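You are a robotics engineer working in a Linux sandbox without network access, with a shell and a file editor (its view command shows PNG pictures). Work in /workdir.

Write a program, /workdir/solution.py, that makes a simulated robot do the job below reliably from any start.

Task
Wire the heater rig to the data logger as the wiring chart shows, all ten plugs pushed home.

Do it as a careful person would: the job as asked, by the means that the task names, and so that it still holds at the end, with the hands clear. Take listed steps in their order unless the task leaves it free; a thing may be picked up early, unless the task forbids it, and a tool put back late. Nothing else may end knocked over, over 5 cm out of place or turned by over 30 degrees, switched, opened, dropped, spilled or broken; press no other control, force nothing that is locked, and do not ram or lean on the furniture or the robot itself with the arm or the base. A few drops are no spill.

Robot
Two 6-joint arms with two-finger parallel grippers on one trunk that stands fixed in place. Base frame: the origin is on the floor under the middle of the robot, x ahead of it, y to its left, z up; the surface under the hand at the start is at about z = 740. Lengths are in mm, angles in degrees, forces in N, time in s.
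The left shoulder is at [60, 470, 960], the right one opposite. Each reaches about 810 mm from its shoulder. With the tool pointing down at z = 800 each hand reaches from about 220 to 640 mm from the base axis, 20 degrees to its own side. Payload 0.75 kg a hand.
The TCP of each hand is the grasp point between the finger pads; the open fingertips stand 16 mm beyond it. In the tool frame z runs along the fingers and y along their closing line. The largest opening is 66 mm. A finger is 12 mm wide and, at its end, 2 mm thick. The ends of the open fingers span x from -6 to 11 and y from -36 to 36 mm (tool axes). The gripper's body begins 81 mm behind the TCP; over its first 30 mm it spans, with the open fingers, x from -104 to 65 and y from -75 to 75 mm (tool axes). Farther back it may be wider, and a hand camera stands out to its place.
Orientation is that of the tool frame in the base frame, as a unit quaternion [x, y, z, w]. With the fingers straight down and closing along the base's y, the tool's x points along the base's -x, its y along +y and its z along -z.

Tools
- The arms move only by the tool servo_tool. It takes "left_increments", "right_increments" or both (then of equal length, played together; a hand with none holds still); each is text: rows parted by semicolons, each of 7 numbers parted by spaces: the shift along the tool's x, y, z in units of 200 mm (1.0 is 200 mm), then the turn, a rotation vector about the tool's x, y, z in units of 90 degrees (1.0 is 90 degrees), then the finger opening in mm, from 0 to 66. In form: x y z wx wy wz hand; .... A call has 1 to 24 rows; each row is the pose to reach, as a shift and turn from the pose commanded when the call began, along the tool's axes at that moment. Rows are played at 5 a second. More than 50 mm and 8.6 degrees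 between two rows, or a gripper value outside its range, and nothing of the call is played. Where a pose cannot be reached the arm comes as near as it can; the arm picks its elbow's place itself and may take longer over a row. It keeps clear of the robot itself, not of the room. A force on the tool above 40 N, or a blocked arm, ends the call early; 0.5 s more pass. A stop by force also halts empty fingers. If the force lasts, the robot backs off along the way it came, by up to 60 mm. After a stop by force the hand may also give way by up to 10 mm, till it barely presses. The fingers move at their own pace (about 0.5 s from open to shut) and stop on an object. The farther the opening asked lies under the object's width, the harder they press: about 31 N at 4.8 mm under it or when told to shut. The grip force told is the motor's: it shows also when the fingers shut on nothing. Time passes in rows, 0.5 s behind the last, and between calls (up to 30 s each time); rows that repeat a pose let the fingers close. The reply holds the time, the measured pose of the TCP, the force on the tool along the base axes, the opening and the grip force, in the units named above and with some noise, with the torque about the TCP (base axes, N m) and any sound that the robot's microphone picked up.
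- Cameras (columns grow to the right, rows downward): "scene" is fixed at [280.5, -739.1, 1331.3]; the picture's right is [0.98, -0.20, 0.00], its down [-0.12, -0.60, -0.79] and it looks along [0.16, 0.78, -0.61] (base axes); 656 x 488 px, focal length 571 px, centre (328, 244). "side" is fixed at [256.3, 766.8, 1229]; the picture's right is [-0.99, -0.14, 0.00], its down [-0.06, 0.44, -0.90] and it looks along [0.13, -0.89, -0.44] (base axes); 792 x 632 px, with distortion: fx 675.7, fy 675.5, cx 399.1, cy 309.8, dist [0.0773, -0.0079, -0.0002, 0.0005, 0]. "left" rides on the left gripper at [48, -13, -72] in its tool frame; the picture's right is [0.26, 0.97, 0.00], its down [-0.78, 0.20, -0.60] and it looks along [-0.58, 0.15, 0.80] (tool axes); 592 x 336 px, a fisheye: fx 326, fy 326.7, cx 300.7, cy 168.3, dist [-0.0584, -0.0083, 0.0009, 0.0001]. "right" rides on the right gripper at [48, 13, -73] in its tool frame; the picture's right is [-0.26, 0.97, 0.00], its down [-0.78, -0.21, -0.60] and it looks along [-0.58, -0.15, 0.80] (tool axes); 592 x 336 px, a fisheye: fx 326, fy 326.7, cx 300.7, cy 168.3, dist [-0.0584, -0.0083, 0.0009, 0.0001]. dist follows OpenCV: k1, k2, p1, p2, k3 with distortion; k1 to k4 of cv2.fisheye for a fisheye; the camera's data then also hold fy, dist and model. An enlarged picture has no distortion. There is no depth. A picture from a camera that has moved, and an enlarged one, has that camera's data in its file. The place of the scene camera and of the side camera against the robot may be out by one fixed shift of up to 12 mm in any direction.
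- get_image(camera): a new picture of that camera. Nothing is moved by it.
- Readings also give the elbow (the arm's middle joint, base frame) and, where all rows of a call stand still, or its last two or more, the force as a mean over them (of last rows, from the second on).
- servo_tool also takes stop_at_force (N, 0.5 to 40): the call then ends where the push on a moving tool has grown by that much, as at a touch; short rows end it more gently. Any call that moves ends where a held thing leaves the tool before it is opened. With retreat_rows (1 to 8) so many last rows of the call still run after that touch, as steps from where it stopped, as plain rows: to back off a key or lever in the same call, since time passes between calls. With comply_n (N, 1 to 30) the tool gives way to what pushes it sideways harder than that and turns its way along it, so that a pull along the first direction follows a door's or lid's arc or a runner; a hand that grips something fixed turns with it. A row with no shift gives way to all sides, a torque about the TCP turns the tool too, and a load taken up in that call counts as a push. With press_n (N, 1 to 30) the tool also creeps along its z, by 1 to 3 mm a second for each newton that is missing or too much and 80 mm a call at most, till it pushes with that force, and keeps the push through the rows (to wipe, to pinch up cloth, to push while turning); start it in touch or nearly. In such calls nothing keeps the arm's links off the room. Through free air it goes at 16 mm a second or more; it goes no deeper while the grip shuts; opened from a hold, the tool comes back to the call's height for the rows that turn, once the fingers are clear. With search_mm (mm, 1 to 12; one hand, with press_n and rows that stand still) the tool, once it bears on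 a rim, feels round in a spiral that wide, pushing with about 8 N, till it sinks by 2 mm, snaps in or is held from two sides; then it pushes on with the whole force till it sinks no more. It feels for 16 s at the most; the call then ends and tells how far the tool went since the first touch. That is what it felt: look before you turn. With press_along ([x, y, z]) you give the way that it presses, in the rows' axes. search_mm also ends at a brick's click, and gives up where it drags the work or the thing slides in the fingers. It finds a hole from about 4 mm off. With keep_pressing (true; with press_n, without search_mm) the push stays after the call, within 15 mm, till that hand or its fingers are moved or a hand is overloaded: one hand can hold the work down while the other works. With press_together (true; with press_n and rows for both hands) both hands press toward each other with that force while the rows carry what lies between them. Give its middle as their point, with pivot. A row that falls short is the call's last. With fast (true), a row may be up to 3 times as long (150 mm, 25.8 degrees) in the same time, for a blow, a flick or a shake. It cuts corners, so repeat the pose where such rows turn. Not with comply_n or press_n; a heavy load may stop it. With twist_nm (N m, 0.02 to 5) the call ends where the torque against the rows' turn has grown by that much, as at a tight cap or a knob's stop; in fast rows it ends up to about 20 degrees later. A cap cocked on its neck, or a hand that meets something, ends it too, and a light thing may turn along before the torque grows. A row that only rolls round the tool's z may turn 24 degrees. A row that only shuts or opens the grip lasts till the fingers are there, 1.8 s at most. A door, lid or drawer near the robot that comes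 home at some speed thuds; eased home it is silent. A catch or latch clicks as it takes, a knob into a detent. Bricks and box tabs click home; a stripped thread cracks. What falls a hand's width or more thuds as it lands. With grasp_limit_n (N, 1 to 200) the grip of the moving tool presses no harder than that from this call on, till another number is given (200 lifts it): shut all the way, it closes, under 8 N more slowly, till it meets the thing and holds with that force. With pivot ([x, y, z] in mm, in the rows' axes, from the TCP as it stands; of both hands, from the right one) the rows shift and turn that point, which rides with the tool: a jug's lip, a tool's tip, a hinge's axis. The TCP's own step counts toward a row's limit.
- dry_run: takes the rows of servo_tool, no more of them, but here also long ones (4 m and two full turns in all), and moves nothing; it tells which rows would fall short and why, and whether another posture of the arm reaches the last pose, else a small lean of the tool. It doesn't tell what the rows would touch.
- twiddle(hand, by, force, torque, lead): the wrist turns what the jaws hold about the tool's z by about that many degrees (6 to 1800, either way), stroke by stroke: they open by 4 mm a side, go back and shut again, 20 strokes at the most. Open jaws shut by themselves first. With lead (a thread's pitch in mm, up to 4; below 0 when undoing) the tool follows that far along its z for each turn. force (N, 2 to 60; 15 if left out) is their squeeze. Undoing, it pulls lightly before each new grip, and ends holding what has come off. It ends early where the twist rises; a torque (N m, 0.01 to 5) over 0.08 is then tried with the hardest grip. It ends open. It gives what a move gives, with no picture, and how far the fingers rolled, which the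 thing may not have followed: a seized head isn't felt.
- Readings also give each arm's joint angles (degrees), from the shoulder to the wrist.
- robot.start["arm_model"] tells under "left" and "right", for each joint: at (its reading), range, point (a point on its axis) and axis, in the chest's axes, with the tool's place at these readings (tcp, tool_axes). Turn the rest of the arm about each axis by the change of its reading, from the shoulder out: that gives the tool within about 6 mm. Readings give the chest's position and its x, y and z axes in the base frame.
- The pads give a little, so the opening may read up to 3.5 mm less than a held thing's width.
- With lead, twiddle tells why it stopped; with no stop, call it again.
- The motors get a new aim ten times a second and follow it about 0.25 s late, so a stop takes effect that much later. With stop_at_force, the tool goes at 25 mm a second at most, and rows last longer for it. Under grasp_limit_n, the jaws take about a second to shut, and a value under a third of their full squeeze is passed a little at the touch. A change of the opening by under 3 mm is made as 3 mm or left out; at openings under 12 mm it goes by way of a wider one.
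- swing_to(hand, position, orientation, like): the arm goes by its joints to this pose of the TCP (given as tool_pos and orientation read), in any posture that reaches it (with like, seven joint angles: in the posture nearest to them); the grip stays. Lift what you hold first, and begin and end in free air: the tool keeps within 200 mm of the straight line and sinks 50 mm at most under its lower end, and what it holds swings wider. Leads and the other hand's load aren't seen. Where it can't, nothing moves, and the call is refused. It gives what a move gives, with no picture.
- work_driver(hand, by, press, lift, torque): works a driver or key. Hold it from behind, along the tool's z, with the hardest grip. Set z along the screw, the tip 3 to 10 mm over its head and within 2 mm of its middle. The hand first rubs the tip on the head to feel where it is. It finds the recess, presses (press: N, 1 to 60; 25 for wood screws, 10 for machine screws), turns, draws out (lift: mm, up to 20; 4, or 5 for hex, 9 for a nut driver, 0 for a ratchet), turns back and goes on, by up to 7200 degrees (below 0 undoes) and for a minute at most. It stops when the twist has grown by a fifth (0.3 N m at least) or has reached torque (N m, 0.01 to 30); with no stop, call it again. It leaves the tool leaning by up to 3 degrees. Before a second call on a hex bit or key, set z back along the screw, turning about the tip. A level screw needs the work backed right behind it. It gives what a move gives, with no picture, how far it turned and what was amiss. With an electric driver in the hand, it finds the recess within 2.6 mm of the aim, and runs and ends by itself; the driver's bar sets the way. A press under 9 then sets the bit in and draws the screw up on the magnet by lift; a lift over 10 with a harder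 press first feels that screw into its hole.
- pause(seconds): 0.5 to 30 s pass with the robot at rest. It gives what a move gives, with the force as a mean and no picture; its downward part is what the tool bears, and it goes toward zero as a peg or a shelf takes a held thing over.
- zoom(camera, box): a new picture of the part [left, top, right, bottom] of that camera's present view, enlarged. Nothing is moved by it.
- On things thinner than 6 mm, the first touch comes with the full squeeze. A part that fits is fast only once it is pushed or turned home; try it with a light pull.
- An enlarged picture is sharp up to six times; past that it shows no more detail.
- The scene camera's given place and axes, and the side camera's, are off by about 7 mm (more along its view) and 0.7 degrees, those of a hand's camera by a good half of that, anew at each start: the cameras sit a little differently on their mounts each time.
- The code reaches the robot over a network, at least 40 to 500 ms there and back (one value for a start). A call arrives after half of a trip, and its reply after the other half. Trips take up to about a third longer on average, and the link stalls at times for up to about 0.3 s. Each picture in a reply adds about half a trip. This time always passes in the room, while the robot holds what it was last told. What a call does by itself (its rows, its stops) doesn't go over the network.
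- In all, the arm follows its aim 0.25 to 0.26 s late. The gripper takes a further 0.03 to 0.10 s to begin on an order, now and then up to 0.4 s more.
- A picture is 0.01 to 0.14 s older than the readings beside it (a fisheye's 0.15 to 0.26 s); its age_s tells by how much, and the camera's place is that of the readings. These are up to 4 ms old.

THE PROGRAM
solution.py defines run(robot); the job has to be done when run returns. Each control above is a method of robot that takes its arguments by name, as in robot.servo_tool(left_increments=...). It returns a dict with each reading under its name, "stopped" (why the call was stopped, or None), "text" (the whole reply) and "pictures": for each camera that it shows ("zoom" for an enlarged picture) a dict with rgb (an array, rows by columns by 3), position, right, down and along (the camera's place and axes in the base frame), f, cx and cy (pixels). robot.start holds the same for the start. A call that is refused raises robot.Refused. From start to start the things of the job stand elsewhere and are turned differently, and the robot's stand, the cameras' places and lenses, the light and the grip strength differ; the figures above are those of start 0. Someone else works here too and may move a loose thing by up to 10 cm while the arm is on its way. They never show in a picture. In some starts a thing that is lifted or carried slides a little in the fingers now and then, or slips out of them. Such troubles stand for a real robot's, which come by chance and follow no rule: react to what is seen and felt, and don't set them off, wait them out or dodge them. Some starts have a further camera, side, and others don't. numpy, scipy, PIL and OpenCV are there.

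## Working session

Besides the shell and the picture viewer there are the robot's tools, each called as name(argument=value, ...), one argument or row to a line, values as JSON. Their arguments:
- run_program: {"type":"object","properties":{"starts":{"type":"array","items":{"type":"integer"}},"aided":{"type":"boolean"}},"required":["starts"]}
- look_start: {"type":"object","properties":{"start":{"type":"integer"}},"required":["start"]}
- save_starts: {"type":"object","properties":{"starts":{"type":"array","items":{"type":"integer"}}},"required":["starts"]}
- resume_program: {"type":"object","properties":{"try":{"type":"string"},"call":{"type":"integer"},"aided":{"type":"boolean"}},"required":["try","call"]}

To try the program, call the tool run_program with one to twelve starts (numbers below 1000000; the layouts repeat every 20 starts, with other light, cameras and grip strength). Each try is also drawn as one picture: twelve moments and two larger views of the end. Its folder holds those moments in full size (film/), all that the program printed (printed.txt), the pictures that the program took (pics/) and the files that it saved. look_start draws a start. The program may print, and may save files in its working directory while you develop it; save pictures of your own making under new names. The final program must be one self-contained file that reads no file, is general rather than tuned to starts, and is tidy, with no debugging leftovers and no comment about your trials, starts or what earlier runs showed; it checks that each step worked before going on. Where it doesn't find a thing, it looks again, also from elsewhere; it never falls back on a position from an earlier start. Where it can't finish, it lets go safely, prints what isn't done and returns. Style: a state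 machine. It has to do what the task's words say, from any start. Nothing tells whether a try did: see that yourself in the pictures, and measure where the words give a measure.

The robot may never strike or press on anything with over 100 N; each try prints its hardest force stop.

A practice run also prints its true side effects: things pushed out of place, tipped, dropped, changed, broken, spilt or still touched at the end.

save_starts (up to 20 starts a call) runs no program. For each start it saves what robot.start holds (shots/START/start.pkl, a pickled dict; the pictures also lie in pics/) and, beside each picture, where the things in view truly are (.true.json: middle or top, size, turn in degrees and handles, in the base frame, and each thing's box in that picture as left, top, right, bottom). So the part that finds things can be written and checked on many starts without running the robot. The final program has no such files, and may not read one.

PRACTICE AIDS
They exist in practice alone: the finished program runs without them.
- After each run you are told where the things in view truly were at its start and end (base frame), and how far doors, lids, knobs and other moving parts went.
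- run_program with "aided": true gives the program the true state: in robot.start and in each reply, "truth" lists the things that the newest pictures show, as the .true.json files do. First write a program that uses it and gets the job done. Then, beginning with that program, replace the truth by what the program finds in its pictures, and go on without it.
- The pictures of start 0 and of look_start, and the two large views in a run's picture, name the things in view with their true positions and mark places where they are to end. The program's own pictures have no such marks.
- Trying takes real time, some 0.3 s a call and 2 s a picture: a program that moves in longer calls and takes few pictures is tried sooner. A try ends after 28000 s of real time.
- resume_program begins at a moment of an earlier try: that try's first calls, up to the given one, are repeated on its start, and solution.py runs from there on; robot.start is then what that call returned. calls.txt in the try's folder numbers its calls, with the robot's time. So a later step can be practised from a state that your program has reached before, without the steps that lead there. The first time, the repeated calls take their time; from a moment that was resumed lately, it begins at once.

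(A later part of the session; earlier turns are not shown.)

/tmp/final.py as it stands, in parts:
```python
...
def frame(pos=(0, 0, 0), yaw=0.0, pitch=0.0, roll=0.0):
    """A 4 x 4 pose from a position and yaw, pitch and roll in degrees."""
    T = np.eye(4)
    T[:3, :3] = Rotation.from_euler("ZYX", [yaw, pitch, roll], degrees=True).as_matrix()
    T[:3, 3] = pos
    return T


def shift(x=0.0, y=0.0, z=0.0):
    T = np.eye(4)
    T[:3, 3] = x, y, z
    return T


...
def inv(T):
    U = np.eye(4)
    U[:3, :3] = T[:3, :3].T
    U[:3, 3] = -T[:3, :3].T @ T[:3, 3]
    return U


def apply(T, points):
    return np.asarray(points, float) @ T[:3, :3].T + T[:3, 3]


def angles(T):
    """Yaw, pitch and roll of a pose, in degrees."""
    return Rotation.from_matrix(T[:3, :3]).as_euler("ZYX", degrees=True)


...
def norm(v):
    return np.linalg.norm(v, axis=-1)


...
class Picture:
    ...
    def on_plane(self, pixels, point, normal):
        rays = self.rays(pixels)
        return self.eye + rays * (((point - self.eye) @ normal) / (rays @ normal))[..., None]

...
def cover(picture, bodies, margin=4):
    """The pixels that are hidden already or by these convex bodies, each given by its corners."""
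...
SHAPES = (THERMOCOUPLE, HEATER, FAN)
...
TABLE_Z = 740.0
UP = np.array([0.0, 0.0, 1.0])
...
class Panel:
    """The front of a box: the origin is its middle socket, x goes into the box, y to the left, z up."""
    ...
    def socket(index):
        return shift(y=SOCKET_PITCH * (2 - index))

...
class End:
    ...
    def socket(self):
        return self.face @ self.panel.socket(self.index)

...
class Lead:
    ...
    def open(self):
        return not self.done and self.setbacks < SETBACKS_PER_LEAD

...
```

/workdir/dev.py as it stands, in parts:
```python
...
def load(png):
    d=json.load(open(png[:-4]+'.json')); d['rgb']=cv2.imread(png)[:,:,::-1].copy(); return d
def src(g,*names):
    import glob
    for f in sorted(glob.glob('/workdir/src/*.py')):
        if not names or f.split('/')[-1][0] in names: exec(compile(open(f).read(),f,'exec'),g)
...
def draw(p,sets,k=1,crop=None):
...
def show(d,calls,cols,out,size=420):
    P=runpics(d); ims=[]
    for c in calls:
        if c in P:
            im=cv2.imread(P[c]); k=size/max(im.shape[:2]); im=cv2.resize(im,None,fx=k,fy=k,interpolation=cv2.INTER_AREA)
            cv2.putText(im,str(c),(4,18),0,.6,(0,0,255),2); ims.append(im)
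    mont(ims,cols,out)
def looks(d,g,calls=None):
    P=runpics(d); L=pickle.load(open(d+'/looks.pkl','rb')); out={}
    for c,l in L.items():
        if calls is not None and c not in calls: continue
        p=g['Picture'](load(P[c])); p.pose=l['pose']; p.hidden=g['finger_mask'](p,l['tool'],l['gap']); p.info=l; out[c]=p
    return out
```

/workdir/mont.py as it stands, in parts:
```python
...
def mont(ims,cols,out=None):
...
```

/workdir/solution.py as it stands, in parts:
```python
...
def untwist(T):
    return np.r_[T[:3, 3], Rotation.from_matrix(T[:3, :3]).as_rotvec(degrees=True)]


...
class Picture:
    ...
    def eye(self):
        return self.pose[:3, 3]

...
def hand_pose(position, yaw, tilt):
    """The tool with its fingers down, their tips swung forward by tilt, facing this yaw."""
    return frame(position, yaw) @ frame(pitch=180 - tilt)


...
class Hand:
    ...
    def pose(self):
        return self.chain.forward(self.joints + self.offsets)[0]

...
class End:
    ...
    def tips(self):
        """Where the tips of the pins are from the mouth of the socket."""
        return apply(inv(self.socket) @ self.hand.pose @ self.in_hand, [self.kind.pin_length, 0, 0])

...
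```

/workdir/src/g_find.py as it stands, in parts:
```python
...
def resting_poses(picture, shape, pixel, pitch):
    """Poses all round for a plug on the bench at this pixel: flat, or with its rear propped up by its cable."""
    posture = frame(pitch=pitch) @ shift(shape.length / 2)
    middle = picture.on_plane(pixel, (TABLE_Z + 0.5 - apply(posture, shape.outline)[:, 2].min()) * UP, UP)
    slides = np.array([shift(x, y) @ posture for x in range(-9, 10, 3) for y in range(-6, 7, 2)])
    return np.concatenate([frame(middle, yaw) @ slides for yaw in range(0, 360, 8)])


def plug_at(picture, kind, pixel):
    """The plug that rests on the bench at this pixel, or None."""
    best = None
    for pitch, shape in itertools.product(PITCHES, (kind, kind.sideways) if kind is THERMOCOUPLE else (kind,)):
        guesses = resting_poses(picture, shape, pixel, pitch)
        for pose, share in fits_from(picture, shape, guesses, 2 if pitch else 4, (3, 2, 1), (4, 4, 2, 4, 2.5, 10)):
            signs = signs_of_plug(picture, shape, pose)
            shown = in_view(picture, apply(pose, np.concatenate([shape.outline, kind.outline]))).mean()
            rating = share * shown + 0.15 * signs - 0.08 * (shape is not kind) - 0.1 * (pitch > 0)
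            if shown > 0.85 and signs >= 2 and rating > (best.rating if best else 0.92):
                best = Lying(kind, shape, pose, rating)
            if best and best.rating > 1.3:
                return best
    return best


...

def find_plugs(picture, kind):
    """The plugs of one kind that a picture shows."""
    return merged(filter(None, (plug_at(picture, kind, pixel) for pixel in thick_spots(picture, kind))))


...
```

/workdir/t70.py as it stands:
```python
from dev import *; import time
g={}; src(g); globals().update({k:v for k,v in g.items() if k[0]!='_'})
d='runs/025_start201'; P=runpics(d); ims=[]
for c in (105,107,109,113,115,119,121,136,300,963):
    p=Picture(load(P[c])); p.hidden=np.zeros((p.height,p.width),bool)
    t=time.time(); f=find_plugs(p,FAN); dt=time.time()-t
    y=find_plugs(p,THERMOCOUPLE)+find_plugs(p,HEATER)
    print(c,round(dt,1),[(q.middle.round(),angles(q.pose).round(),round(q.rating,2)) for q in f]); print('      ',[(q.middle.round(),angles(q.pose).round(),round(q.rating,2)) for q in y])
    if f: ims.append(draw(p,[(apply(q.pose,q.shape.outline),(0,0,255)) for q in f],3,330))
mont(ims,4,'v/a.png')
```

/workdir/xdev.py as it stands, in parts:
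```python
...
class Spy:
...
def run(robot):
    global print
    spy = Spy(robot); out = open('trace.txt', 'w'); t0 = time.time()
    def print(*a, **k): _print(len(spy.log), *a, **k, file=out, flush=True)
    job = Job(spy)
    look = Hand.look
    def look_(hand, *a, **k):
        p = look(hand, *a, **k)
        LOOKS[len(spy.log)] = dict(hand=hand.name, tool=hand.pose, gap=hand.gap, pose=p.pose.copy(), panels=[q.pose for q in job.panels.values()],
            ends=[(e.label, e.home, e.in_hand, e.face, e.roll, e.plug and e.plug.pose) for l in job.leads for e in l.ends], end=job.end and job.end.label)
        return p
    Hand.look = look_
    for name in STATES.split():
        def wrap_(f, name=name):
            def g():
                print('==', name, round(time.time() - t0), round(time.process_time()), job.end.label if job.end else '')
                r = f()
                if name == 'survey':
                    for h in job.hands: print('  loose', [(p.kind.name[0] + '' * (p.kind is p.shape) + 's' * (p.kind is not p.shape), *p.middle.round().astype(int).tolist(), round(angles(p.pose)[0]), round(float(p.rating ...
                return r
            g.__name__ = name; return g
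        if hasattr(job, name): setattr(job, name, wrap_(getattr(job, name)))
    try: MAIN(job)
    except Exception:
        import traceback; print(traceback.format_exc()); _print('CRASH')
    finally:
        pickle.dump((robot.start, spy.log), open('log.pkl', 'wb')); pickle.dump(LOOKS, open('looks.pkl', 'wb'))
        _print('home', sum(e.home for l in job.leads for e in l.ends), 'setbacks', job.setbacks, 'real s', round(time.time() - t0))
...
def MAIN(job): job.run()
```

View /workdir/v/a.png

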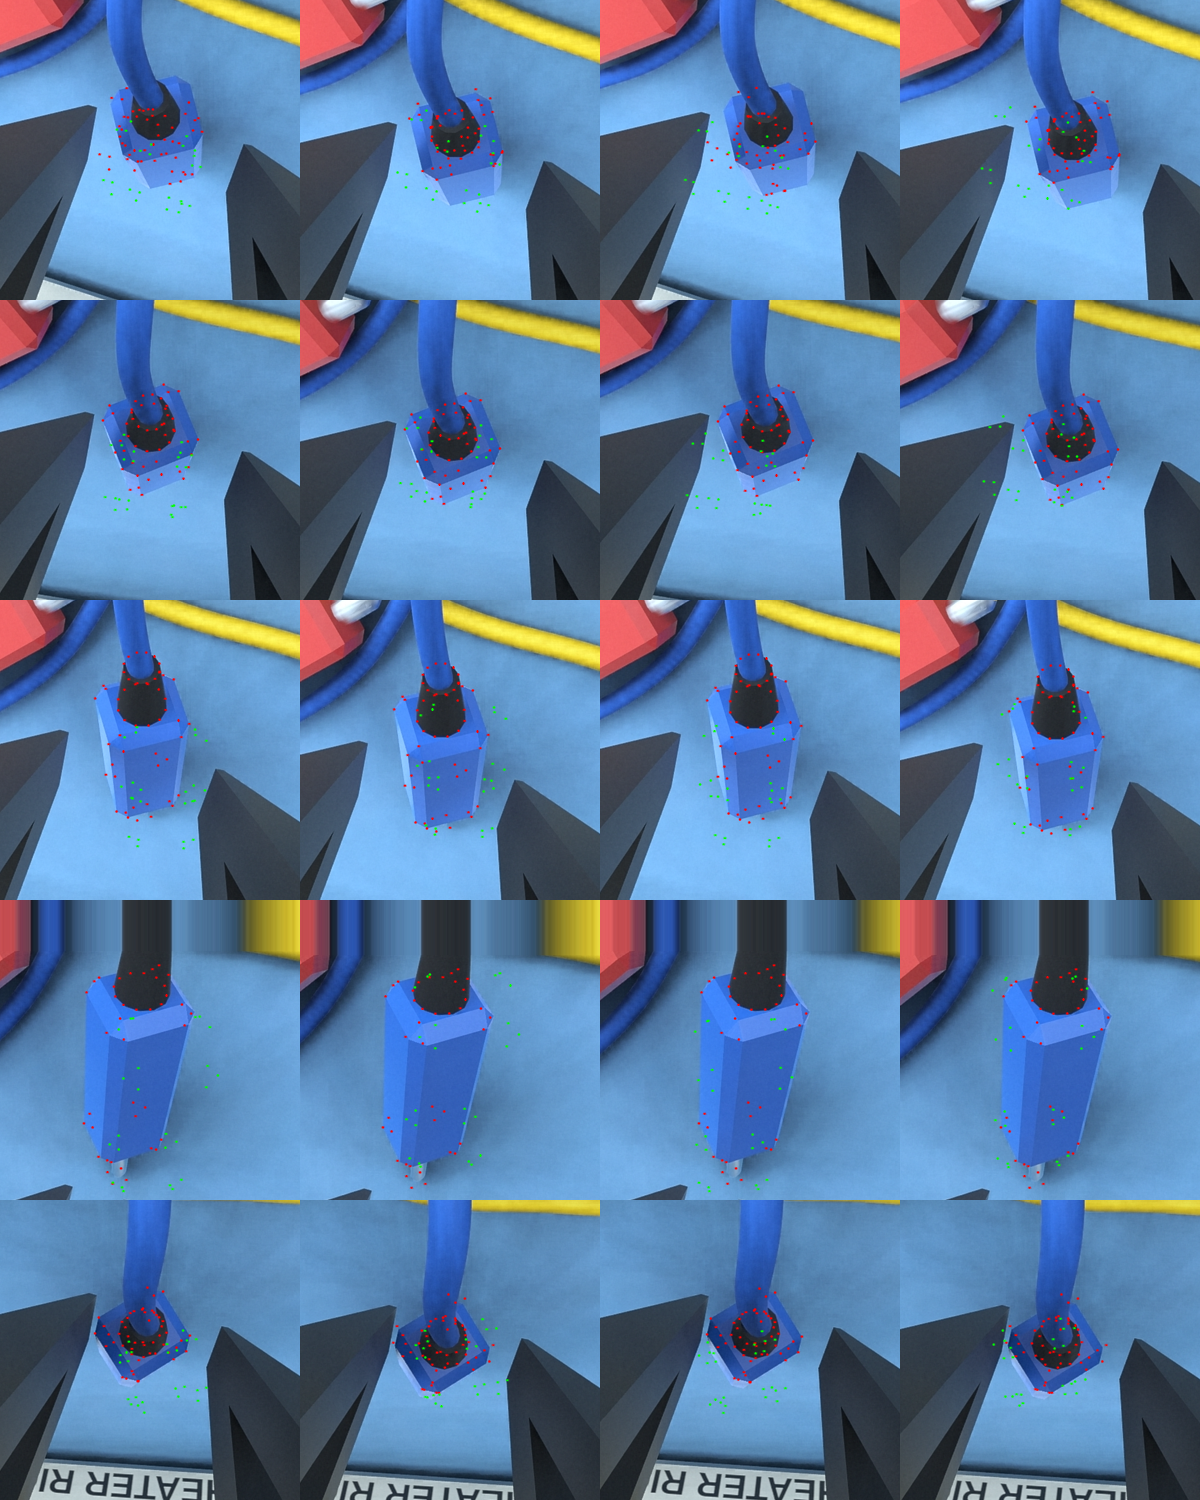

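```bash
cd /workdir && python3 - <<'EOF'
def sub(p, a, b):
    s=open('src/'+p).read(); assert s.count(a)==1,(p,a,s.count(a)); open('src/'+p,'w').write(s.replace(a,b))
sub('g_find.py','''    posture = frame(pitch=pitch) @ shift(shape.length / 2)
    middle = picture.on_plane(pixel, (TABLE_Z + 0.5 - apply(posture, shape.outline)[:, 2].min()) * UP, UP)
    slides = np.array([shift(x, y) @ posture for x in range(-9, 10, 3) for y in range(-6, 7, 2)])
''','''    postures = [frame(pitch=pitch, roll=roll) @ shift(shape.length / 2) for roll in ((0, -30, 30) if pitch else (0,))]
    middle = picture.on_plane(pixel, (TABLE_Z + 0.5 - apply(postures[0], shape.outline)[:, 2].min()) * UP, UP)
    slides = np.array([shift(x, y) @ pose for pose in postures for x in range(-9, 10, 3) for y in range(-6, 7, 2)])
''')
EOF
export OMP_NUM_THREADS=1 OPENBLAS_NUM_THREADS=1
python3 t70.py | grep -v '^ '
cat > t72.py <<'EOF'
from dev import *; import time,sys
g={}; src(g); globals().update({k:v for k,v in g.items() if k[0]!='_'})
o={}; exec(open('/tmp/final.py').read(),o)
ims=[]; n=0; tn=to=0; nf=0
for d in sys.argv[2:]:
    L=pickle.load(open(d+'/looks.pkl','rb'))
    calls=[c for c,l in L.items() if l['gap']>60 and l['ends'] and l['pose'][2,3]>960]
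    for c,p in looks(d,g,calls).items():
        info=p.info; pan=info['panels']
        bodies=[apply(T@Panel.socket(i),[(0,y,z) for y in(-15,15) for z in(-10,10)]) for T in pan for i in range(5)]
        p.hidden=cover(p,bodies,2)
        for k,ko in zip(SHAPES,o['SHAPES']):
            t=time.time(); a=o['find_plugs'](p,ko); to+=time.time()-t; t=time.time(); b=find_plugs(p,k); tn+=time.time()-t
            nf+=len(a)
            for q in b:
                if not any(norm(q.middle-r.middle)<0.5 for r in a):
                    near=[r for r in a if norm(q.middle-r.middle)<25]
                    seated=any(abs(apply(inv(T),q.middle)[0]+17)<22 and abs(apply(inv(T),q.middle)[1])<125 for T in pan)
                    print(d[-3:],c,k.name,q.middle.round(),angles(q.pose).round(),round(q.rating,2),'seated?' if seated else '',[(angles(r.pose).round(),round(r.rating,2)) for r in near],flush=True)
                    im=draw(p,[(apply(q.pose,q.shape.outline),(0,0,255))],1.5,200); cv2.putText(im,f'{d[-3:]}:{c}',(3,14),0,.5,(0,0,255),1); ims.append(im)
        n+=1
print(n,nf,to,tn)
if ims: mont(ims[:48],8,sys.argv[1])
EOF
(python3 t72.py v/a.png runs/024_start1{60,29,61,24,34,30} > /tmp/o1.txt 2>&1 &  python3 t72.py v/b.png runs/024_start1{80,49,81,27,18,36} > /tmp/o2.txt 2>&1; wait); cat /tmp/o1.txt /tmp/o2.txt
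```

```text
105 0.3 [(array([398.,  48., 754.]), array([-14.,  29.,  38.]), np.float64(1.23))]
107 0.3 [(array([400.,  49., 755.]), array([-14.,  30.,  38.]), np.float64(1.32))]
109 0.3 [(array([398.,  49., 752.]), array([-14.,  27.,  38.]), np.float64(1.21))]
113 0.3 [(array([397.,  51., 760.]), array([-19.,  41., -39.]), np.float64(1.21))]
115 0.3 [(array([399.,  45., 755.]), array([-15.,  30.,  38.]), np.float64(1.19))]
119 0.3 [(array([398.,  43., 755.]), array([-15.,  31., -37.]), np.float64(1.32))]
121 0.3 [(array([400.,  48., 761.]), array([-14.,  34., -17.]), np.float64(1.27))]
136 0.3 [(array([398.,  44., 761.]), array([-13.,  36.,  -6.]), np.float64(1.18))]
300 0.3 [(array([410.,  87., 754.]), array([-11.,  30.,  36.]), np.float64(1.32))]
963 0.3 [(array([319., 109., 745.]), array([-25.,   1.,   5.]), np.float64(1.29))]
161 58 yellow [277. 216. 756.] [117.  29.  41.] 0.98  []
124 142 yellow [323. 269. 755.] [100.  16.  25.] 0.95  []
197 484 150.5093195438385 333.5906219482422
181 158 yellow [ 401. -229.  747.] [-76.  12.  43.] 1.18  [(array([-78.,   5.,   3.]), np.float64(1.17))]
202 499 135.1217622756958 430.63279008865356
```

```bash
cd /workdir && python3 -c "
import cv2,numpy as np
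a=cv2.imread('v/a.png');b=cv2.imread('v/b.png')
cv2.imwrite('v/a.png',cv2.resize(np.hstack([a[:200,:400],b[:200,:200]]),None,fx=2,fy=2,interpolation=cv2.INTER_CUBIC))"
```

```text
(no output)
```

View /workdir/v/a.png

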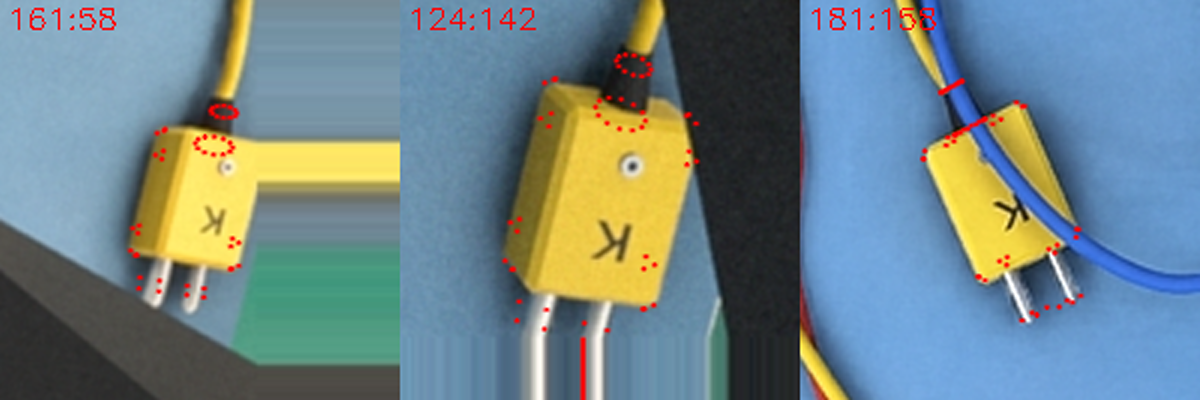

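```bash
cd /workdir && python3 - <<'EOF'
def sub(p, a, b):
    s=open('src/'+p).read(); assert s.count(a)==1,(p,a,s.count(a)); open('src/'+p,'w').write(s.replace(a,b))
sub('g_find.py','''    postures = [frame(pitch=pitch, roll=roll) @ shift(shape.length / 2) for roll in ((0, -30, 30) if pitch else (0,))]
''','''    rolls = (0, -30, 30) if pitch and len(shape.pins) == 1 else (0,)
    postures = [frame(pitch=pitch, roll=roll) @ shift(shape.length / 2) for roll in rolls]
''')
sub('g_find.py','- 0.1 * (pitch > 0)','- 0.2 * (pitch > 0)')
EOF
export OMP_NUM_THREADS=1 OPENBLAS_NUM_THREADS=1
python3 t70.py | grep -v '^ '
(python3 t72.py v/a.png runs/024_start1{61,24} > /tmp/o1.txt 2>&1 &  python3 t72.py v/b.png runs/024_start1{49,81} > /tmp/o2.txt 2>&1; wait); cat /tmp/o1.txt /tmp/o2.txt
python3 - <<'EOF'
s=open('/workdir/xdev.py').read()
if 'EXTRA' not in s:
    s=s.replace("    try: MAIN(job)\n","    EXTRA(job)\n    try: MAIN(job)\n")
    s+='''
def EXTRA(job):
    def after(obj, name, show):
        f = getattr(obj, name)
        def g(*a, **k):
            r = f(*a, **k); show(r, *a); return r
        setattr(obj, name, g)
    after(job, 'sight', lambda r, end: print(end.label, end.tips(), angles(inv(hand_pose([0, 0, 0], 0, 25)).T.T @ np.eye(4) @ hand_pose([0, 0, 0], 0, 25) @ hand_pose([0, 0, 0], 0, 25) @ end.in_hand), end.in_hand[:3, 3], end.hand.force))
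    after(job, 'choose_grip', lambda r, hand, plug, *a: print('grip', list(vars(r).values()), plug.middle, angles(plug.pose), round(float(plug.rating), 2)))
    after(job, 'approach', lambda r, hand, plug, grip: print('near', plug.middle, angles(plug.pose)))
    after(job, 'take', lambda r, hand, plug, grip: print('took', hand.gap))
    after(job, 'can_plug_in', lambda r, end: r or print('cannot plug in', end.label, untwist(end.in_hand)))
    after(job, 'free_spot', lambda r, *a: print('spot', r[:3, 3], angles(r)))
    after(job, 'judge_seat', lambda r, end: print('seat', end.label, end.home, end.entered, apply(inv(end.socket), end.plug.pose[:3, 3])))
'''
    open('/workdir/xdev.py','w').write(s)
EOF
cat src/*.py xdev.py > solution.py; python3 -c "import solution"
```

```text
105 0.6 [(array([398.,  48., 754.]), array([-14.,  29.,  38.]), np.float64(1.13))]
107 0.5 [(array([400.,  49., 755.]), array([-14.,  30.,  38.]), np.float64(1.22))]
109 0.4 [(array([398.,  49., 752.]), array([-14.,  27.,  38.]), np.float64(1.11))]
113 0.5 [(array([397.,  51., 760.]), array([-19.,  41., -39.]), np.float64(1.11))]
115 0.5 [(array([399.,  45., 755.]), array([-15.,  30.,  38.]), np.float64(1.09))]
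119 0.5 [(array([398.,  43., 755.]), array([-15.,  31., -37.]), np.float64(1.22))]
121 0.4 [(array([400.,  48., 761.]), array([-14.,  34., -17.]), np.float64(1.17))]
136 0.5 [(array([398.,  44., 761.]), array([-13.,  36.,  -6.]), np.float64(1.08))]
300 0.5 [(array([410.,  87., 754.]), array([-11.,  30.,  36.]), np.float64(1.22))]
963 0.5 [(array([319., 109., 745.]), array([-25.,   1.,   5.]), np.float64(1.29))]
67 168 49.63781929016113 133.19380831718445
70 173 45.73106598854065 120.77360153198242
```

run_program(
  starts=[201,210,211,212,213,214,215,216,217,218,219,221],
)

```text
start 201: the program ran to its end; ended at 880 s after 517 calls; force stops 0; side effects: none; picture: runs/026_start201/film.png
truly, at the start (base frame, mm): thermocouple lead middle [268.0, -32.0, 742.0]; thermocouple plug middle [265.0, 218.0, 746.0], turned 1.0 degrees; thermocouple plug middle [271.0, -281.0, 746.0], turned -179.0 degrees; thermocouple lead middle [332.0, -119.0, 743.0]; thermocouple plug middle [322.0, 130.0, 746.0], turned 0.0 degrees; thermocouple plug middle [376.0, -363.0, 746.0], turned -164.0 degrees; thermocouple lead middle [368.0, -16.0, 742.0]; thermocouple plug middle [382.0, 232.0, 746.0], turned -3.0 degrees; thermocouple plug middle [403.0, -258.0, 746.0], turned -157.0 degrees; heater lead middle [349.0, -209.0, 743.0]; heater plug middle [385.0, 30.0, 746.0], turned 3.0 degrees; heater plug middle [305.0, -451.0, 746.0], turned 171.0 degrees; fan lead middle [461.0, 6.0, 742.0]; fan plug middle [480.0, 255.0, 746.0], turned -4.0 degrees; fan plug middle [444.0, -243.0, 746.0], turned 176.0 degrees; wiring chart middle [696.0, -136.0, 906.0], turned -91.0 degrees
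truly, at the end (base frame, mm): thermocouple lead middle [346.0, -32.0, 756.0]; thermocouple plug middle [472.0, 70.0, 776.0], turned -90.0 degrees; thermocouple plug middle [472.0, -130.0, 776.0], turned -90.0 degrees; thermocouple lead middle [372.0, -56.0, 757.0]; thermocouple plug middle [472.0, 115.0, 776.0], turned -90.0 degrees; thermocouple plug middle [472.0, -220.0, 776.0], turned -90.0 degrees; thermocouple lead middle [374.0, -12.0, 754.0]; thermocouple plug middle [472.0, 160.0, 776.0], turned -90.0 degrees; thermocouple plug middle [472.0, -175.0, 776.0], turned -90.0 degrees; heater lead middle [375.0, -137.0, 754.0]; heater plug middle [471.0, 25.0, 776.0], turned -90.0 degrees; heater plug middle [471.0, -310.0, 776.0], turned -90.0 degrees; fan lead middle [402.0, -93.0, 754.0]; fan plug middle [473.0, -20.0, 776.0], turned -90.0 degrees; fan plug middle [473.0, -265.0, 776.0], turned -90.0 degrees; wiring chart middle [696.0, -136.0, 906.0], turned -91.0 degrees
home 10 setbacks 1 real s 1084

start 210: the program ran to its end; ended at 1055 s after 525 calls; force stops 0; side effects: none; picture: runs/026_start210/film.png
truly, at the start (base frame, mm): thermocouple lead middle [340.0, 75.0, 742.0]; thermocouple plug middle [350.0, 325.0, 746.0], turned -2.0 degrees; thermocouple plug middle [331.0, -174.0, 746.0], turned 178.0 degrees; thermocouple lead middle [363.0, -56.0, 742.0]; thermocouple plug middle [370.0, 193.0, 746.0], turned -1.0 degrees; thermocouple plug middle [358.0, -305.0, 746.0], turned 179.0 degrees; thermocouple lead middle [394.0, 72.0, 742.0]; thermocouple plug middle [398.0, 321.0, 746.0], turned -1.0 degrees; thermocouple plug middle [389.0, -178.0, 746.0], turned 179.0 degrees; heater lead middle [434.0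, -102.0, 742.0]; heater plug middle [446.0, 146.0, 746.0], turned -3.0 degrees; heater plug middle [420.0, -349.0, 746.0], turned 177.0 degrees; fan lead middle [480.0, -1.0, 742.0]; fan plug middle [494.0, 248.0, 746.0], turned -3.0 degrees; fan plug middle [467.0, -251.0, 746.0], turned 177.0 degrees
truly, at the end (base frame, mm): thermocouple lead middle [396.0, 17.0, 756.0]; thermocouple plug middle [522.0, 120.0, 776.0], turned -90.0 degrees; thermocouple plug middle [522.0, -80.0, 776.0], turned -90.0 degrees; thermocouple lead middle [425.0, 36.0, 755.0]; thermocouple plug middle [522.0, 210.0, 776.0], turned -90.0 degrees; thermocouple plug middle [522.0, -125.0, 776.0], turned -90.0 degrees; thermocouple lead middle [424.0, -9.0, 754.0]; thermocouple plug middle [522.0, 165.0, 776.0], turned -90.0 degrees; thermocouple plug middle [522.0, -170.0, 776.0], turned -90.0 degrees; heater lead middle [427.0, -97.0, 753.0]; heater plug middle [521.0, 75.0, 776.0], turned -90.0 degrees; heater plug middle [521.0, -260.0, 776.0], turned -90.0 degrees; fan lead middle [418.0, -62.0, 754.0]; fan plug middle [523.0, 30.0, 776.0], turned -90.0 degrees; fan plug middle [523.0, -215.0, 776.0], turned -90.0 degrees; antistatic foam pad middle [370.0, -720.0, 810.0]
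home 10 setbacks 0 real s 1198

start 211: the program ran to its end; ended at 742 s after 469 calls; force stops 0; side effects: none; picture: runs/026_start211/film.png
truly, at the start (base frame, mm): thermocouple lead middle [321.0, -14.0, 742.0]; thermocouple plug middle [317.0, 236.0, 746.0], turned 1.0 degrees; thermocouple plug middle [325.0, -263.0, 746.0], turned -179.0 degrees; thermocouple lead middle [385.0, -57.0, 742.0]; thermocouple plug middle [384.0, 192.0, 746.0], turned 1.0 degrees; thermocouple plug middle [389.0, -307.0, 746.0], turned -179.0 degrees; thermocouple lead middle [409.0, 37.0, 742.0]; thermocouple plug middle [410.0, 287.0, 746.0], turned 0.0 degrees; thermocouple plug middle [406.0, -212.0, 746.0], turned 180.0 degrees; heater lead middle [436.0, -76.0, 742.0]; heater plug middle [440.0, 172.0, 746.0], turned -1.0 degrees; heater plug middle [431.0, -324.0, 746.0], turned 179.0 degrees; fan lead middle [471.0, -31.0, 742.0]; fan plug middle [470.0, 219.0, 746.0], turned 0.0 degrees; fan plug middle [474.0, -281.0, 746.0], turned -180.0 degrees; wiring chart middle [759.0, -85.0, 906.0], turned -89.0 degrees
truly, at the end (base frame, mm): thermocouple lead middle [396.0, 19.0, 756.0]; thermocouple plug middle [522.0, 120.0, 776.0], turned -90.0 degrees; thermocouple plug middle [522.0, -80.0, 776.0], turned -90.0 degrees; thermocouple lead middle [422.0, 38.0, 755.0]; thermocouple plug middle [522.0, 210.0, 776.0], turned -90.0 degrees; thermocouple plug middle [522.0, -125.0, 776.0], turned -90.0 degrees; thermocouple lead middle [425.0, -9.0, 754.0]; thermocouple plug middle [522.0, 165.0, 776.0], turned -90.0 degrees; thermocouple plug middle [522.0, -170.0, 776.0], turned -90.0 degrees; heater lead middle [423.0, -88.0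, 754.0]; heater plug middle [521.0, 75.0, 776.0], turned -90.0 degrees; heater plug middle [521.0, -260.0, 776.0], turned -90.0 degrees; fan lead middle [419.0, -61.0, 756.0]; fan plug middle [523.0, 30.0, 776.0], turned -91.0 degrees; fan plug middle [523.0, -215.0, 776.0], turned -90.0 degrees; antistatic foam pad middle [370.0, -720.0, 810.0]
home 10 setbacks 0 real s 985

start 212: the program ran to its end; ended at 699 s after 459 calls; force stops 0; side effects: none; picture: runs/026_start212/film.png
truly, at the start (base frame, mm): thermocouple lead middle [337.0, -5.0, 742.0]; thermocouple plug middle [347.0, 244.0, 746.0], turned -2.0 degrees; thermocouple plug middle [321.0, -254.0, 746.0], turned 173.0 degrees; thermocouple lead middle [349.0, -185.0, 742.0]; thermocouple plug middle [362.0, 64.0, 746.0], turned -3.0 degrees; thermocouple plug middle [333.0, -434.0, 746.0], turned 177.0 degrees; thermocouple lead middle [423.0, -93.0, 742.0]; thermocouple plug middle [432.0, 157.0, 746.0], turned -3.0 degrees; thermocouple plug middle [409.0, -342.0, 746.0], turned 177.0 degrees; heater lead middle [426.0, -170.0, 743.0]; heater plug middle [403.0, 77.0, 746.0], turned 1.0 degrees; heater plug middle [446.0, -417.0, 746.0], turned -178.0 degrees; fan lead middle [478.0, 7.0, 742.0]; fan plug middle [491.0, 256.0, 746.0], turned -3.0 degrees; fan plug middle [467.0, -243.0, 746.0], turned 177.0 degrees; wiring chart middle [772.0, -98.0, 906.0], turned -90.0 degrees
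truly, at the end (base frame, mm): thermocouple lead middle [396.0, -29.0, 756.0]; thermocouple plug middle [522.0, 70.0, 776.0], turned -90.0 degrees; thermocouple plug middle [522.0, -130.0, 776.0], turned -90.0 degrees; thermocouple lead middle [422.0, -9.0, 757.0]; thermocouple plug middle [522.0, 160.0, 776.0], turned -90.0 degrees; thermocouple plug middle [522.0, -175.0, 776.0], turned -90.0 degrees; thermocouple lead middle [429.0, -65.0, 754.0]; thermocouple plug middle [522.0, 115.0, 776.0], turned -90.0 degrees; thermocouple plug middle [522.0, -220.0, 776.0], turned -90.0 degrees; heater lead middle [427.0, -135.0, 754.0]; heater plug middle [521.0, 25.0, 776.0], turned -90.0 degrees; heater plug middle [521.0, -310.0, 776.0], turned -90.0 degrees; fan lead middle [413.0, -119.0, 754.0]; fan plug middle [523.0, -20.0, 776.0], turned -90.0 degrees; fan plug middle [523.0, -265.0, 776.0], turned -90.0 degrees
home 10 setbacks 0 real s 912

start 213: the program ran to its end; ended at 1004 s after 673 calls; force stops 0; side effects: none; picture: runs/026_start213/film.png
truly, at the start (base frame, mm): thermocouple lead middle [248.0, -23.0, 742.0]; thermocouple plug middle [255.0, 227.0, 746.0], turned -2.0 degrees; thermocouple plug middle [240.0, -272.0, 746.0], turned 178.0 degrees; thermocouple lead middle [358.0, -177.0, 743.0]; thermocouple plug middle [396.0, 69.0, 747.0], turned -11.0 degrees; thermocouple plug middle [331.0, -424.0, 746.0], turned 173.0 degrees; thermocouple lead middle [342.0, -83.0, 743.0]; thermocouple plug middle [327.0, 163.0, 746.0], turned 8.0 degrees; thermocouple plug middle [361.0, -328.0, 746.0], turned 179.0 degrees; heater lead middle [397.0, -207.0, 744.0]; heater plug middle [341.0, 34.0, 749.0], turned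 13.0 degrees; heater plug middle [452.0, -449.0, 746.0], turned -167.0 degrees; fan lead middle [379.0, -64.0, 743.0]; fan plug middle [374.0, 184.0, 746.0], turned 1.0 degrees; fan plug middle [397.0, -310.0, 746.0], turned -167.0 degrees; wiring chart middle [655.0, -105.0, 906.0], turned -88.0 degrees
truly, at the end (base frame, mm): thermocouple lead middle [322.0, -8.0, 757.0]; thermocouple plug middle [422.0, 160.0, 776.0], turned -90.0 degrees; thermocouple plug middle [422.0, -175.0, 776.0], turned -90.0 degrees; thermocouple lead middle [344.0, -65.0, 757.0]; thermocouple plug middle [422.0, 115.0, 776.0], turned -90.0 degrees; thermocouple plug middle [422.0, -220.0, 776.0], turned -90.0 degrees; thermocouple lead middle [344.0, -57.0, 755.0]; thermocouple plug middle [422.0, 70.0, 776.0], turned -90.0 degrees; thermocouple plug middle [422.0, -131.0, 776.0], turned -89.0 degrees; heater lead middle [325.0, -150.0, 755.0]; heater plug middle [421.0, 25.0, 776.0], turned -90.0 degrees; heater plug middle [421.0, -310.0, 776.0], turned -90.0 degrees; fan lead middle [357.0, -102.0, 752.0]; fan plug middle [423.0, -20.0, 776.0], turned -90.0 degrees; fan plug middle [423.0, -265.0, 776.0], turned -90.0 degrees; wiring chart middle [655.0, -105.0, 906.0], turned -88.0 degrees
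home 10 setbacks 2 real s 1236

start 214: the program ran to its end; ended at 975 s after 651 calls; force stops 0; side effects: none; picture: runs/026_start214/film.png
truly, at the start (base frame, mm): thermocouple lead middle [219.0, -45.0, 742.0]; thermocouple plug middle [216.0, 204.0, 746.0], turned 1.0 degrees; thermocouple plug middle [223.0, -295.0, 746.0], turned -179.0 degrees; thermocouple lead middle [290.0, -74.0, 742.0]; thermocouple plug middle [283.0, 175.0, 746.0], turned 2.0 degrees; thermocouple plug middle [299.0, -324.0, 746.0], turned -178.0 degrees; thermocouple lead middle [323.0, 81.0, 742.0]; thermocouple plug middle [344.0, 330.0, 746.0], turned -5.0 degrees; thermocouple plug middle [320.0, -168.0, 746.0], turned -174.0 degrees; heater lead middle [359.0, -163.0, 742.0]; heater plug middle [350.0, 85.0, 746.0], turned 2.0 degrees; heater plug middle [367.0, -410.0, 746.0], turned -178.0 degrees; fan lead middle [415.0, 83.0, 743.0]; fan plug middle [456.0, 329.0, 746.0], turned -9.0 degrees; fan plug middle [376.0, -164.0, 746.0], turned 171.0 degrees; wiring chart middle [654.0, 6.0, 906.0], turned -87.0 degrees
truly, at the end (base frame, mm): thermocouple lead middle [296.0, 20.0, 756.0]; thermocouple plug middle [422.0, 120.0, 776.0], turned -90.0 degrees; thermocouple plug middle [422.0, -80.0, 776.0], turned -90.0 degrees; thermocouple lead middle [322.0, 40.0, 757.0]; thermocouple plug middle [422.0, 210.0, 776.0], turned -90.0 degrees; thermocouple plug middle [422.0, -125.0, 776.0], turned -90.0 degrees; thermocouple lead middle [324.0, 1.0, 754.0]; thermocouple plug middle [422.0, 165.0, 776.0], turned -90.0 degrees; thermocouple plug middle [422.0, -170.0, 776.0], turned -90.0 degrees; heater lead middle [325.0, -87.0, 754.0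]; heater plug middle [421.0, 75.0, 776.0], turned -90.0 degrees; heater plug middle [421.0, -260.0, 776.0], turned -90.0 degrees; fan lead middle [312.0, -93.0, 752.0]; fan plug middle [423.0, 30.0, 776.0], turned -90.0 degrees; fan plug middle [423.0, -215.0, 776.0], turned -90.0 degrees; antistatic foam pad middle [400.0, -717.0, 813.0]
home 10 setbacks 1 real s 1153

start 215: the program ran to its end; ended at 846 s after 553 calls; force stops 0; side effects: none; picture: runs/026_start215/film.png
truly, at the start (base frame, mm): thermocouple lead middle [245.0, 61.0, 742.0]; thermocouple plug middle [261.0, 310.0, 746.0], turned -4.0 degrees; thermocouple plug middle [228.0, -188.0, 746.0], turned 176.0 degrees; thermocouple lead middle [252.0, -158.0, 742.0]; thermocouple plug middle [264.0, 90.0, 746.0], turned -3.0 degrees; thermocouple plug middle [241.0, -408.0, 746.0], turned 177.0 degrees; thermocouple lead middle [389.0, 102.0, 742.0]; thermocouple plug middle [389.0, 350.0, 746.0], turned 1.0 degrees; thermocouple plug middle [421.0, -144.0, 746.0], turned -167.0 degrees; heater lead middle [362.0, -108.0, 743.0]; heater plug middle [427.0, 119.0, 746.0], turned -13.0 degrees; heater plug middle [333.0, -348.0, 746.0], turned 171.0 degrees; fan lead middle [379.0, -23.0, 744.0]; fan plug middle [405.0, 218.0, 746.0], turned -13.0 degrees; fan plug middle [385.0, -258.0, 747.0], turned -160.0 degrees; wiring chart middle [656.0, -95.0, 906.0], turned -91.0 degrees
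truly, at the end (base frame, mm): thermocouple lead middle [296.0, 18.0, 756.0]; thermocouple plug middle [422.0, 120.0, 776.0], turned -90.0 degrees; thermocouple plug middle [422.0, -80.0, 776.0], turned -90.0 degrees; thermocouple lead middle [323.0, -4.0, 756.0]; thermocouple plug middle [422.0, 165.0, 776.0], turned -90.0 degrees; thermocouple plug middle [422.0, -170.0, 776.0], turned -90.0 degrees; thermocouple lead middle [324.0, 46.0, 752.0]; thermocouple plug middle [422.0, 210.0, 776.0], turned -90.0 degrees; thermocouple plug middle [422.0, -125.0, 776.0], turned -90.0 degrees; heater lead middle [327.0, -99.0, 754.0]; heater plug middle [421.0, 75.0, 776.0], turned -90.0 degrees; heater plug middle [421.0, -260.0, 776.0], turned -90.0 degrees; fan lead middle [325.0, -71.0, 755.0]; fan plug middle [423.0, 30.0, 776.0], turned -90.0 degrees; fan plug middle [423.0, -215.0, 776.0], turned -90.0 degrees; wiring chart middle [656.0, -95.0, 906.0], turned -91.0 degrees
home 10 setbacks 0 real s 1033

start 216: the program ran to its end; ended at 811 s after 527 calls; force stops 0; side effects: none; picture: runs/026_start216/film.png
truly, at the start (base frame, mm): thermocouple lead middle [455.0, 115.0, 742.0]; thermocouple plug middle [415.0, 361.0, 746.0], turned 9.0 degrees; thermocouple plug middle [483.0, -133.0, 746.0], turned -179.0 degrees; thermocouple lead middle [353.0, -49.0, 742.0]; thermocouple plug middle [366.0, 197.0, 746.0], turned -2.0 degrees; thermocouple plug middle [350.0, -295.0, 746.0], turned 177.0 degrees; thermocouple lead middle [344.0, 21.0, 743.0]; thermocouple plug middle [329.0, 263.0, 746.0], turned -5.0 degrees; thermocouple plug middle [395.0, -213.0, 746.0], turned -177.0 degrees; heater lead middle [424.0, -98.0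, 742.0]; heater plug middle [427.0, 149.0, 746.0], turned -1.0 degrees; heater plug middle [419.0, -346.0, 746.0], turned 179.0 degrees; fan lead middle [503.0, -88.0, 742.0]; fan plug middle [503.0, 162.0, 746.0], turned 0.0 degrees; fan plug middle [506.0, -338.0, 746.0], turned -180.0 degrees
truly, at the end (base frame, mm): thermocouple lead middle [423.0, -5.0, 753.0]; thermocouple plug middle [522.0, 165.0, 776.0], turned -90.0 degrees; thermocouple plug middle [522.0, -170.0, 776.0], turned -90.0 degrees; thermocouple lead middle [397.0, 21.0, 756.0]; thermocouple plug middle [522.0, 120.0, 776.0], turned -90.0 degrees; thermocouple plug middle [522.0, -80.0, 776.0], turned -90.0 degrees; thermocouple lead middle [422.0, 39.0, 756.0]; thermocouple plug middle [522.0, 210.0, 776.0], turned -90.0 degrees; thermocouple plug middle [522.0, -125.0, 776.0], turned -89.0 degrees; heater lead middle [422.0, -90.0, 757.0]; heater plug middle [521.0, 75.0, 776.0], turned -90.0 degrees; heater plug middle [521.0, -260.0, 776.0], turned -90.0 degrees; fan lead middle [436.0, -109.0, 753.0]; fan plug middle [523.0, 30.0, 776.0], turned -90.0 degrees; fan plug middle [523.0, -215.0, 776.0], turned -90.0 degrees; antistatic foam pad middle [370.0, -720.0, 810.0]
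home 10 setbacks 0 real s 1051

start 217: the program ran to its end; ended at 874 s after 530 calls; force stops 0; side effects: none; picture: runs/026_start217/film.png
truly, at the start (base frame, mm): thermocouple lead middle [329.0, 13.0, 742.0]; thermocouple plug middle [320.0, 263.0, 746.0], turned 2.0 degrees; thermocouple plug middle [338.0, -236.0, 746.0], turned -178.0 degrees; thermocouple lead middle [372.0, -119.0, 742.0]; thermocouple plug middle [383.0, 130.0, 746.0], turned -2.0 degrees; thermocouple plug middle [364.0, -368.0, 746.0], turned 178.0 degrees; thermocouple lead middle [417.0, 5.0, 742.0]; thermocouple plug middle [429.0, 255.0, 746.0], turned -3.0 degrees; thermocouple plug middle [404.0, -243.0, 746.0], turned 177.0 degrees; heater lead middle [532.0, -186.0, 742.0]; heater plug middle [510.0, 61.0, 746.0], turned 5.0 degrees; heater plug middle [554.0, -433.0, 746.0], turned -175.0 degrees; fan lead middle [481.0, 53.0, 742.0]; fan plug middle [467.0, 302.0, 746.0], turned 3.0 degrees; fan plug middle [498.0, -197.0, 746.0], turned -177.0 degrees; wiring chart middle [759.0, -122.0, 906.0], turned -90.0 degrees
truly, at the end (base frame, mm): thermocouple lead middle [396.0, 18.0, 756.0]; thermocouple plug middle [522.0, 120.0, 776.0], turned -90.0 degrees; thermocouple plug middle [522.0, -80.0, 776.0], turned -90.0 degrees; thermocouple lead middle [420.0, 42.0, 755.0]; thermocouple plug middle [522.0, 210.0, 776.0], turned -90.0 degrees; thermocouple plug middle [522.0, -125.0, 776.0], turned -90.0 degrees; thermocouple lead middle [422.0, -5.0, 755.0]; thermocouple plug middle [522.0, 165.0, 776.0], turned -90.0 degrees; thermocouple plug middle [522.0, -170.0, 776.0], turned -90.0 degrees; heater lead middle [439.0, -92.0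, 757.0]; heater plug middle [521.0, 75.0, 776.0], turned -90.0 degrees; heater plug middle [521.0, -260.0, 776.0], turned -90.0 degrees; fan lead middle [420.0, -67.0, 756.0]; fan plug middle [523.0, 30.0, 776.0], turned -90.0 degrees; fan plug middle [523.0, -215.0, 776.0], turned -90.0 degrees; antistatic foam pad middle [370.0, -720.0, 810.0]
home 10 setbacks 0 real s 1076

start 218: the program ran to its end; ended at 893 s after 539 calls; force stops 0; side effects: none; picture: runs/026_start218/film.png
truly, at the start (base frame, mm): thermocouple lead middle [289.0, 63.0, 742.0]; thermocouple plug middle [306.0, 312.0, 746.0], turned -4.0 degrees; thermocouple plug middle [272.0, -186.0, 746.0], turned 176.0 degrees; thermocouple lead middle [441.0, -160.0, 743.0]; thermocouple plug middle [447.0, 89.0, 746.0], turned 3.0 degrees; thermocouple plug middle [435.0, -409.0, 746.0], turned 179.0 degrees; thermocouple lead middle [428.0, 100.0, 744.0]; thermocouple plug middle [408.0, 344.0, 746.0], turned 8.0 degrees; thermocouple plug middle [463.0, -140.0, 749.0], turned -176.0 degrees; heater lead middle [390.0, -130.0, 742.0]; heater plug middle [400.0, 118.0, 746.0], turned -1.0 degrees; heater plug middle [379.0, -377.0, 746.0], turned 178.0 degrees; fan lead middle [428.0, 29.0, 744.0]; fan plug middle [400.0, 275.0, 746.0], turned 1.0 degrees; fan plug middle [457.0, -216.0, 747.0], turned -171.0 degrees
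truly, at the end (base frame, mm): thermocouple lead middle [373.0, 3.0, 758.0]; thermocouple plug middle [472.0, 165.0, 776.0], turned -90.0 degrees; thermocouple plug middle [472.0, -170.0, 776.0], turned -90.0 degrees; thermocouple lead middle [412.0, -35.0, 757.0]; thermocouple plug middle [472.0, 120.0, 776.0], turned -90.0 degrees; thermocouple plug middle [472.0, -80.0, 776.0], turned -90.0 degrees; thermocouple lead middle [394.0, 50.0, 755.0]; thermocouple plug middle [472.0, 210.0, 776.0], turned -89.0 degrees; thermocouple plug middle [472.0, -125.0, 776.0], turned -90.0 degrees; heater lead middle [381.0, -104.0, 751.0]; heater plug middle [471.0, 75.0, 776.0], turned -90.0 degrees; heater plug middle [471.0, -260.0, 776.0], turned -90.0 degrees; fan lead middle [401.0, -44.0, 760.0]; fan plug middle [473.0, 30.0, 776.0], turned -90.0 degrees; fan plug middle [473.0, -215.0, 776.0], turned -90.0 degrees; antistatic foam pad middle [320.0, -720.0, 810.0]
home 10 setbacks 2 real s 1203

start 219: the program ran to its end; ended at 868 s after 493 calls; force stops 0; side effects: none; picture: runs/026_start219/film.png
truly, at the start (base frame, mm): thermocouple lead middle [278.0, -3.0, 742.0]; thermocouple plug middle [282.0, 247.0, 746.0], turned -1.0 degrees; thermocouple plug middle [274.0, -252.0, 746.0], turned 179.0 degrees; thermocouple lead middle [325.0, -102.0, 742.0]; thermocouple plug middle [317.0, 147.0, 746.0], turned 2.0 degrees; thermocouple plug middle [334.0, -352.0, 746.0], turned -178.0 degrees; thermocouple lead middle [362.0, 9.0, 742.0]; thermocouple plug middle [405.0, 252.0, 746.0], turned -7.0 degrees; thermocouple plug middle [355.0, -235.0, 746.0], turned -174.0 degrees; heater lead middle [387.0, -184.0, 742.0]; heater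 plug middle [399.0, 62.0, 746.0], turned -4.0 degrees; heater plug middle [361.0, -429.0, 746.0], turned 175.0 degrees; fan lead middle [442.0, -79.0, 742.0]; fan plug middle [473.0, 164.0, 746.0], turned -20.0 degrees; fan plug middle [466.0, -326.0, 746.0], turned -172.0 degrees; wiring chart middle [702.0, -107.0, 906.0], turned -89.0 degrees
truly, at the end (base frame, mm): thermocouple lead middle [346.0, -33.0, 756.0]; thermocouple plug middle [472.0, 70.0, 776.0], turned -90.0 degrees; thermocouple plug middle [472.0, -130.0, 776.0], turned -90.0 degrees; thermocouple lead middle [371.0, -51.0, 759.0]; thermocouple plug middle [472.0, 115.0, 776.0], turned -90.0 degrees; thermocouple plug middle [472.0, -220.0, 776.0], turned -90.0 degrees; thermocouple lead middle [373.0, -13.0, 755.0]; thermocouple plug middle [472.0, 160.0, 776.0], turned -90.0 degrees; thermocouple plug middle [472.0, -175.0, 776.0], turned -90.0 degrees; heater lead middle [380.0, -152.0, 753.0]; heater plug middle [471.0, 25.0, 776.0], turned -90.0 degrees; heater plug middle [471.0, -310.0, 776.0], turned -90.0 degrees; fan lead middle [368.0, -113.0, 754.0]; fan plug middle [473.0, -20.0, 776.0], turned -90.0 degrees; fan plug middle [473.0, -265.0, 776.0], turned -90.0 degrees
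home 10 setbacks 0 real s 1041

start 221: the program ran to its end; ended at 824 s after 527 calls; force stops 0; side effects: none; picture: runs/026_start221/film.png
truly, at the start (base frame, mm): thermocouple lead middle [268.0, -32.0, 742.0]; thermocouple plug middle [265.0, 218.0, 746.0], turned 1.0 degrees; thermocouple plug middle [271.0, -281.0, 746.0], turned -179.0 degrees; thermocouple lead middle [332.0, -119.0, 743.0]; thermocouple plug middle [322.0, 130.0, 746.0], turned 0.0 degrees; thermocouple plug middle [376.0, -363.0, 746.0], turned -164.0 degrees; thermocouple lead middle [368.0, -16.0, 742.0]; thermocouple plug middle [382.0, 232.0, 746.0], turned -3.0 degrees; thermocouple plug middle [403.0, -258.0, 746.0], turned -157.0 degrees; heater lead middle [349.0, -209.0, 743.0]; heater plug middle [385.0, 30.0, 746.0], turned 3.0 degrees; heater plug middle [305.0, -451.0, 746.0], turned 171.0 degrees; fan lead middle [461.0, 6.0, 742.0]; fan plug middle [480.0, 255.0, 746.0], turned -4.0 degrees; fan plug middle [444.0, -243.0, 746.0], turned 176.0 degrees; wiring chart middle [696.0, -136.0, 906.0], turned -91.0 degrees
truly, at the end (base frame, mm): thermocouple lead middle [346.0, -33.0, 756.0]; thermocouple plug middle [472.0, 70.0, 776.0], turned -90.0 degrees; thermocouple plug middle [472.0, -130.0, 776.0], turned -90.0 degrees; thermocouple lead middle [380.0, -21.0, 759.0]; thermocouple plug middle [472.0, 160.0, 776.0], turned -90.0 degrees; thermocouple plug middle [472.0, -175.0, 776.0], turned -90.0 degrees; thermocouple lead middle [392.0, -61.0, 760.0]; thermocouple plug middle [472.0, 115.0, 776.0], turned -90.0 degrees; thermocouple plug middle [472.0, -220.0, 776.0], turned -89.0 degrees; heater lead middle [377.0, -142.0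, 754.0]; heater plug middle [471.0, 25.0, 776.0], turned -90.0 degrees; heater plug middle [470.0, -310.0, 776.0], turned -90.0 degrees; fan lead middle [401.0, -127.0, 758.0]; fan plug middle [473.0, -20.0, 776.0], turned -90.0 degrees; fan plug middle [473.0, -265.0, 776.0], turned -91.0 degrees; wiring chart middle [696.0, -136.0, 906.0], turned -91.0 degrees
home 10 setbacks 1 real s 1201
```

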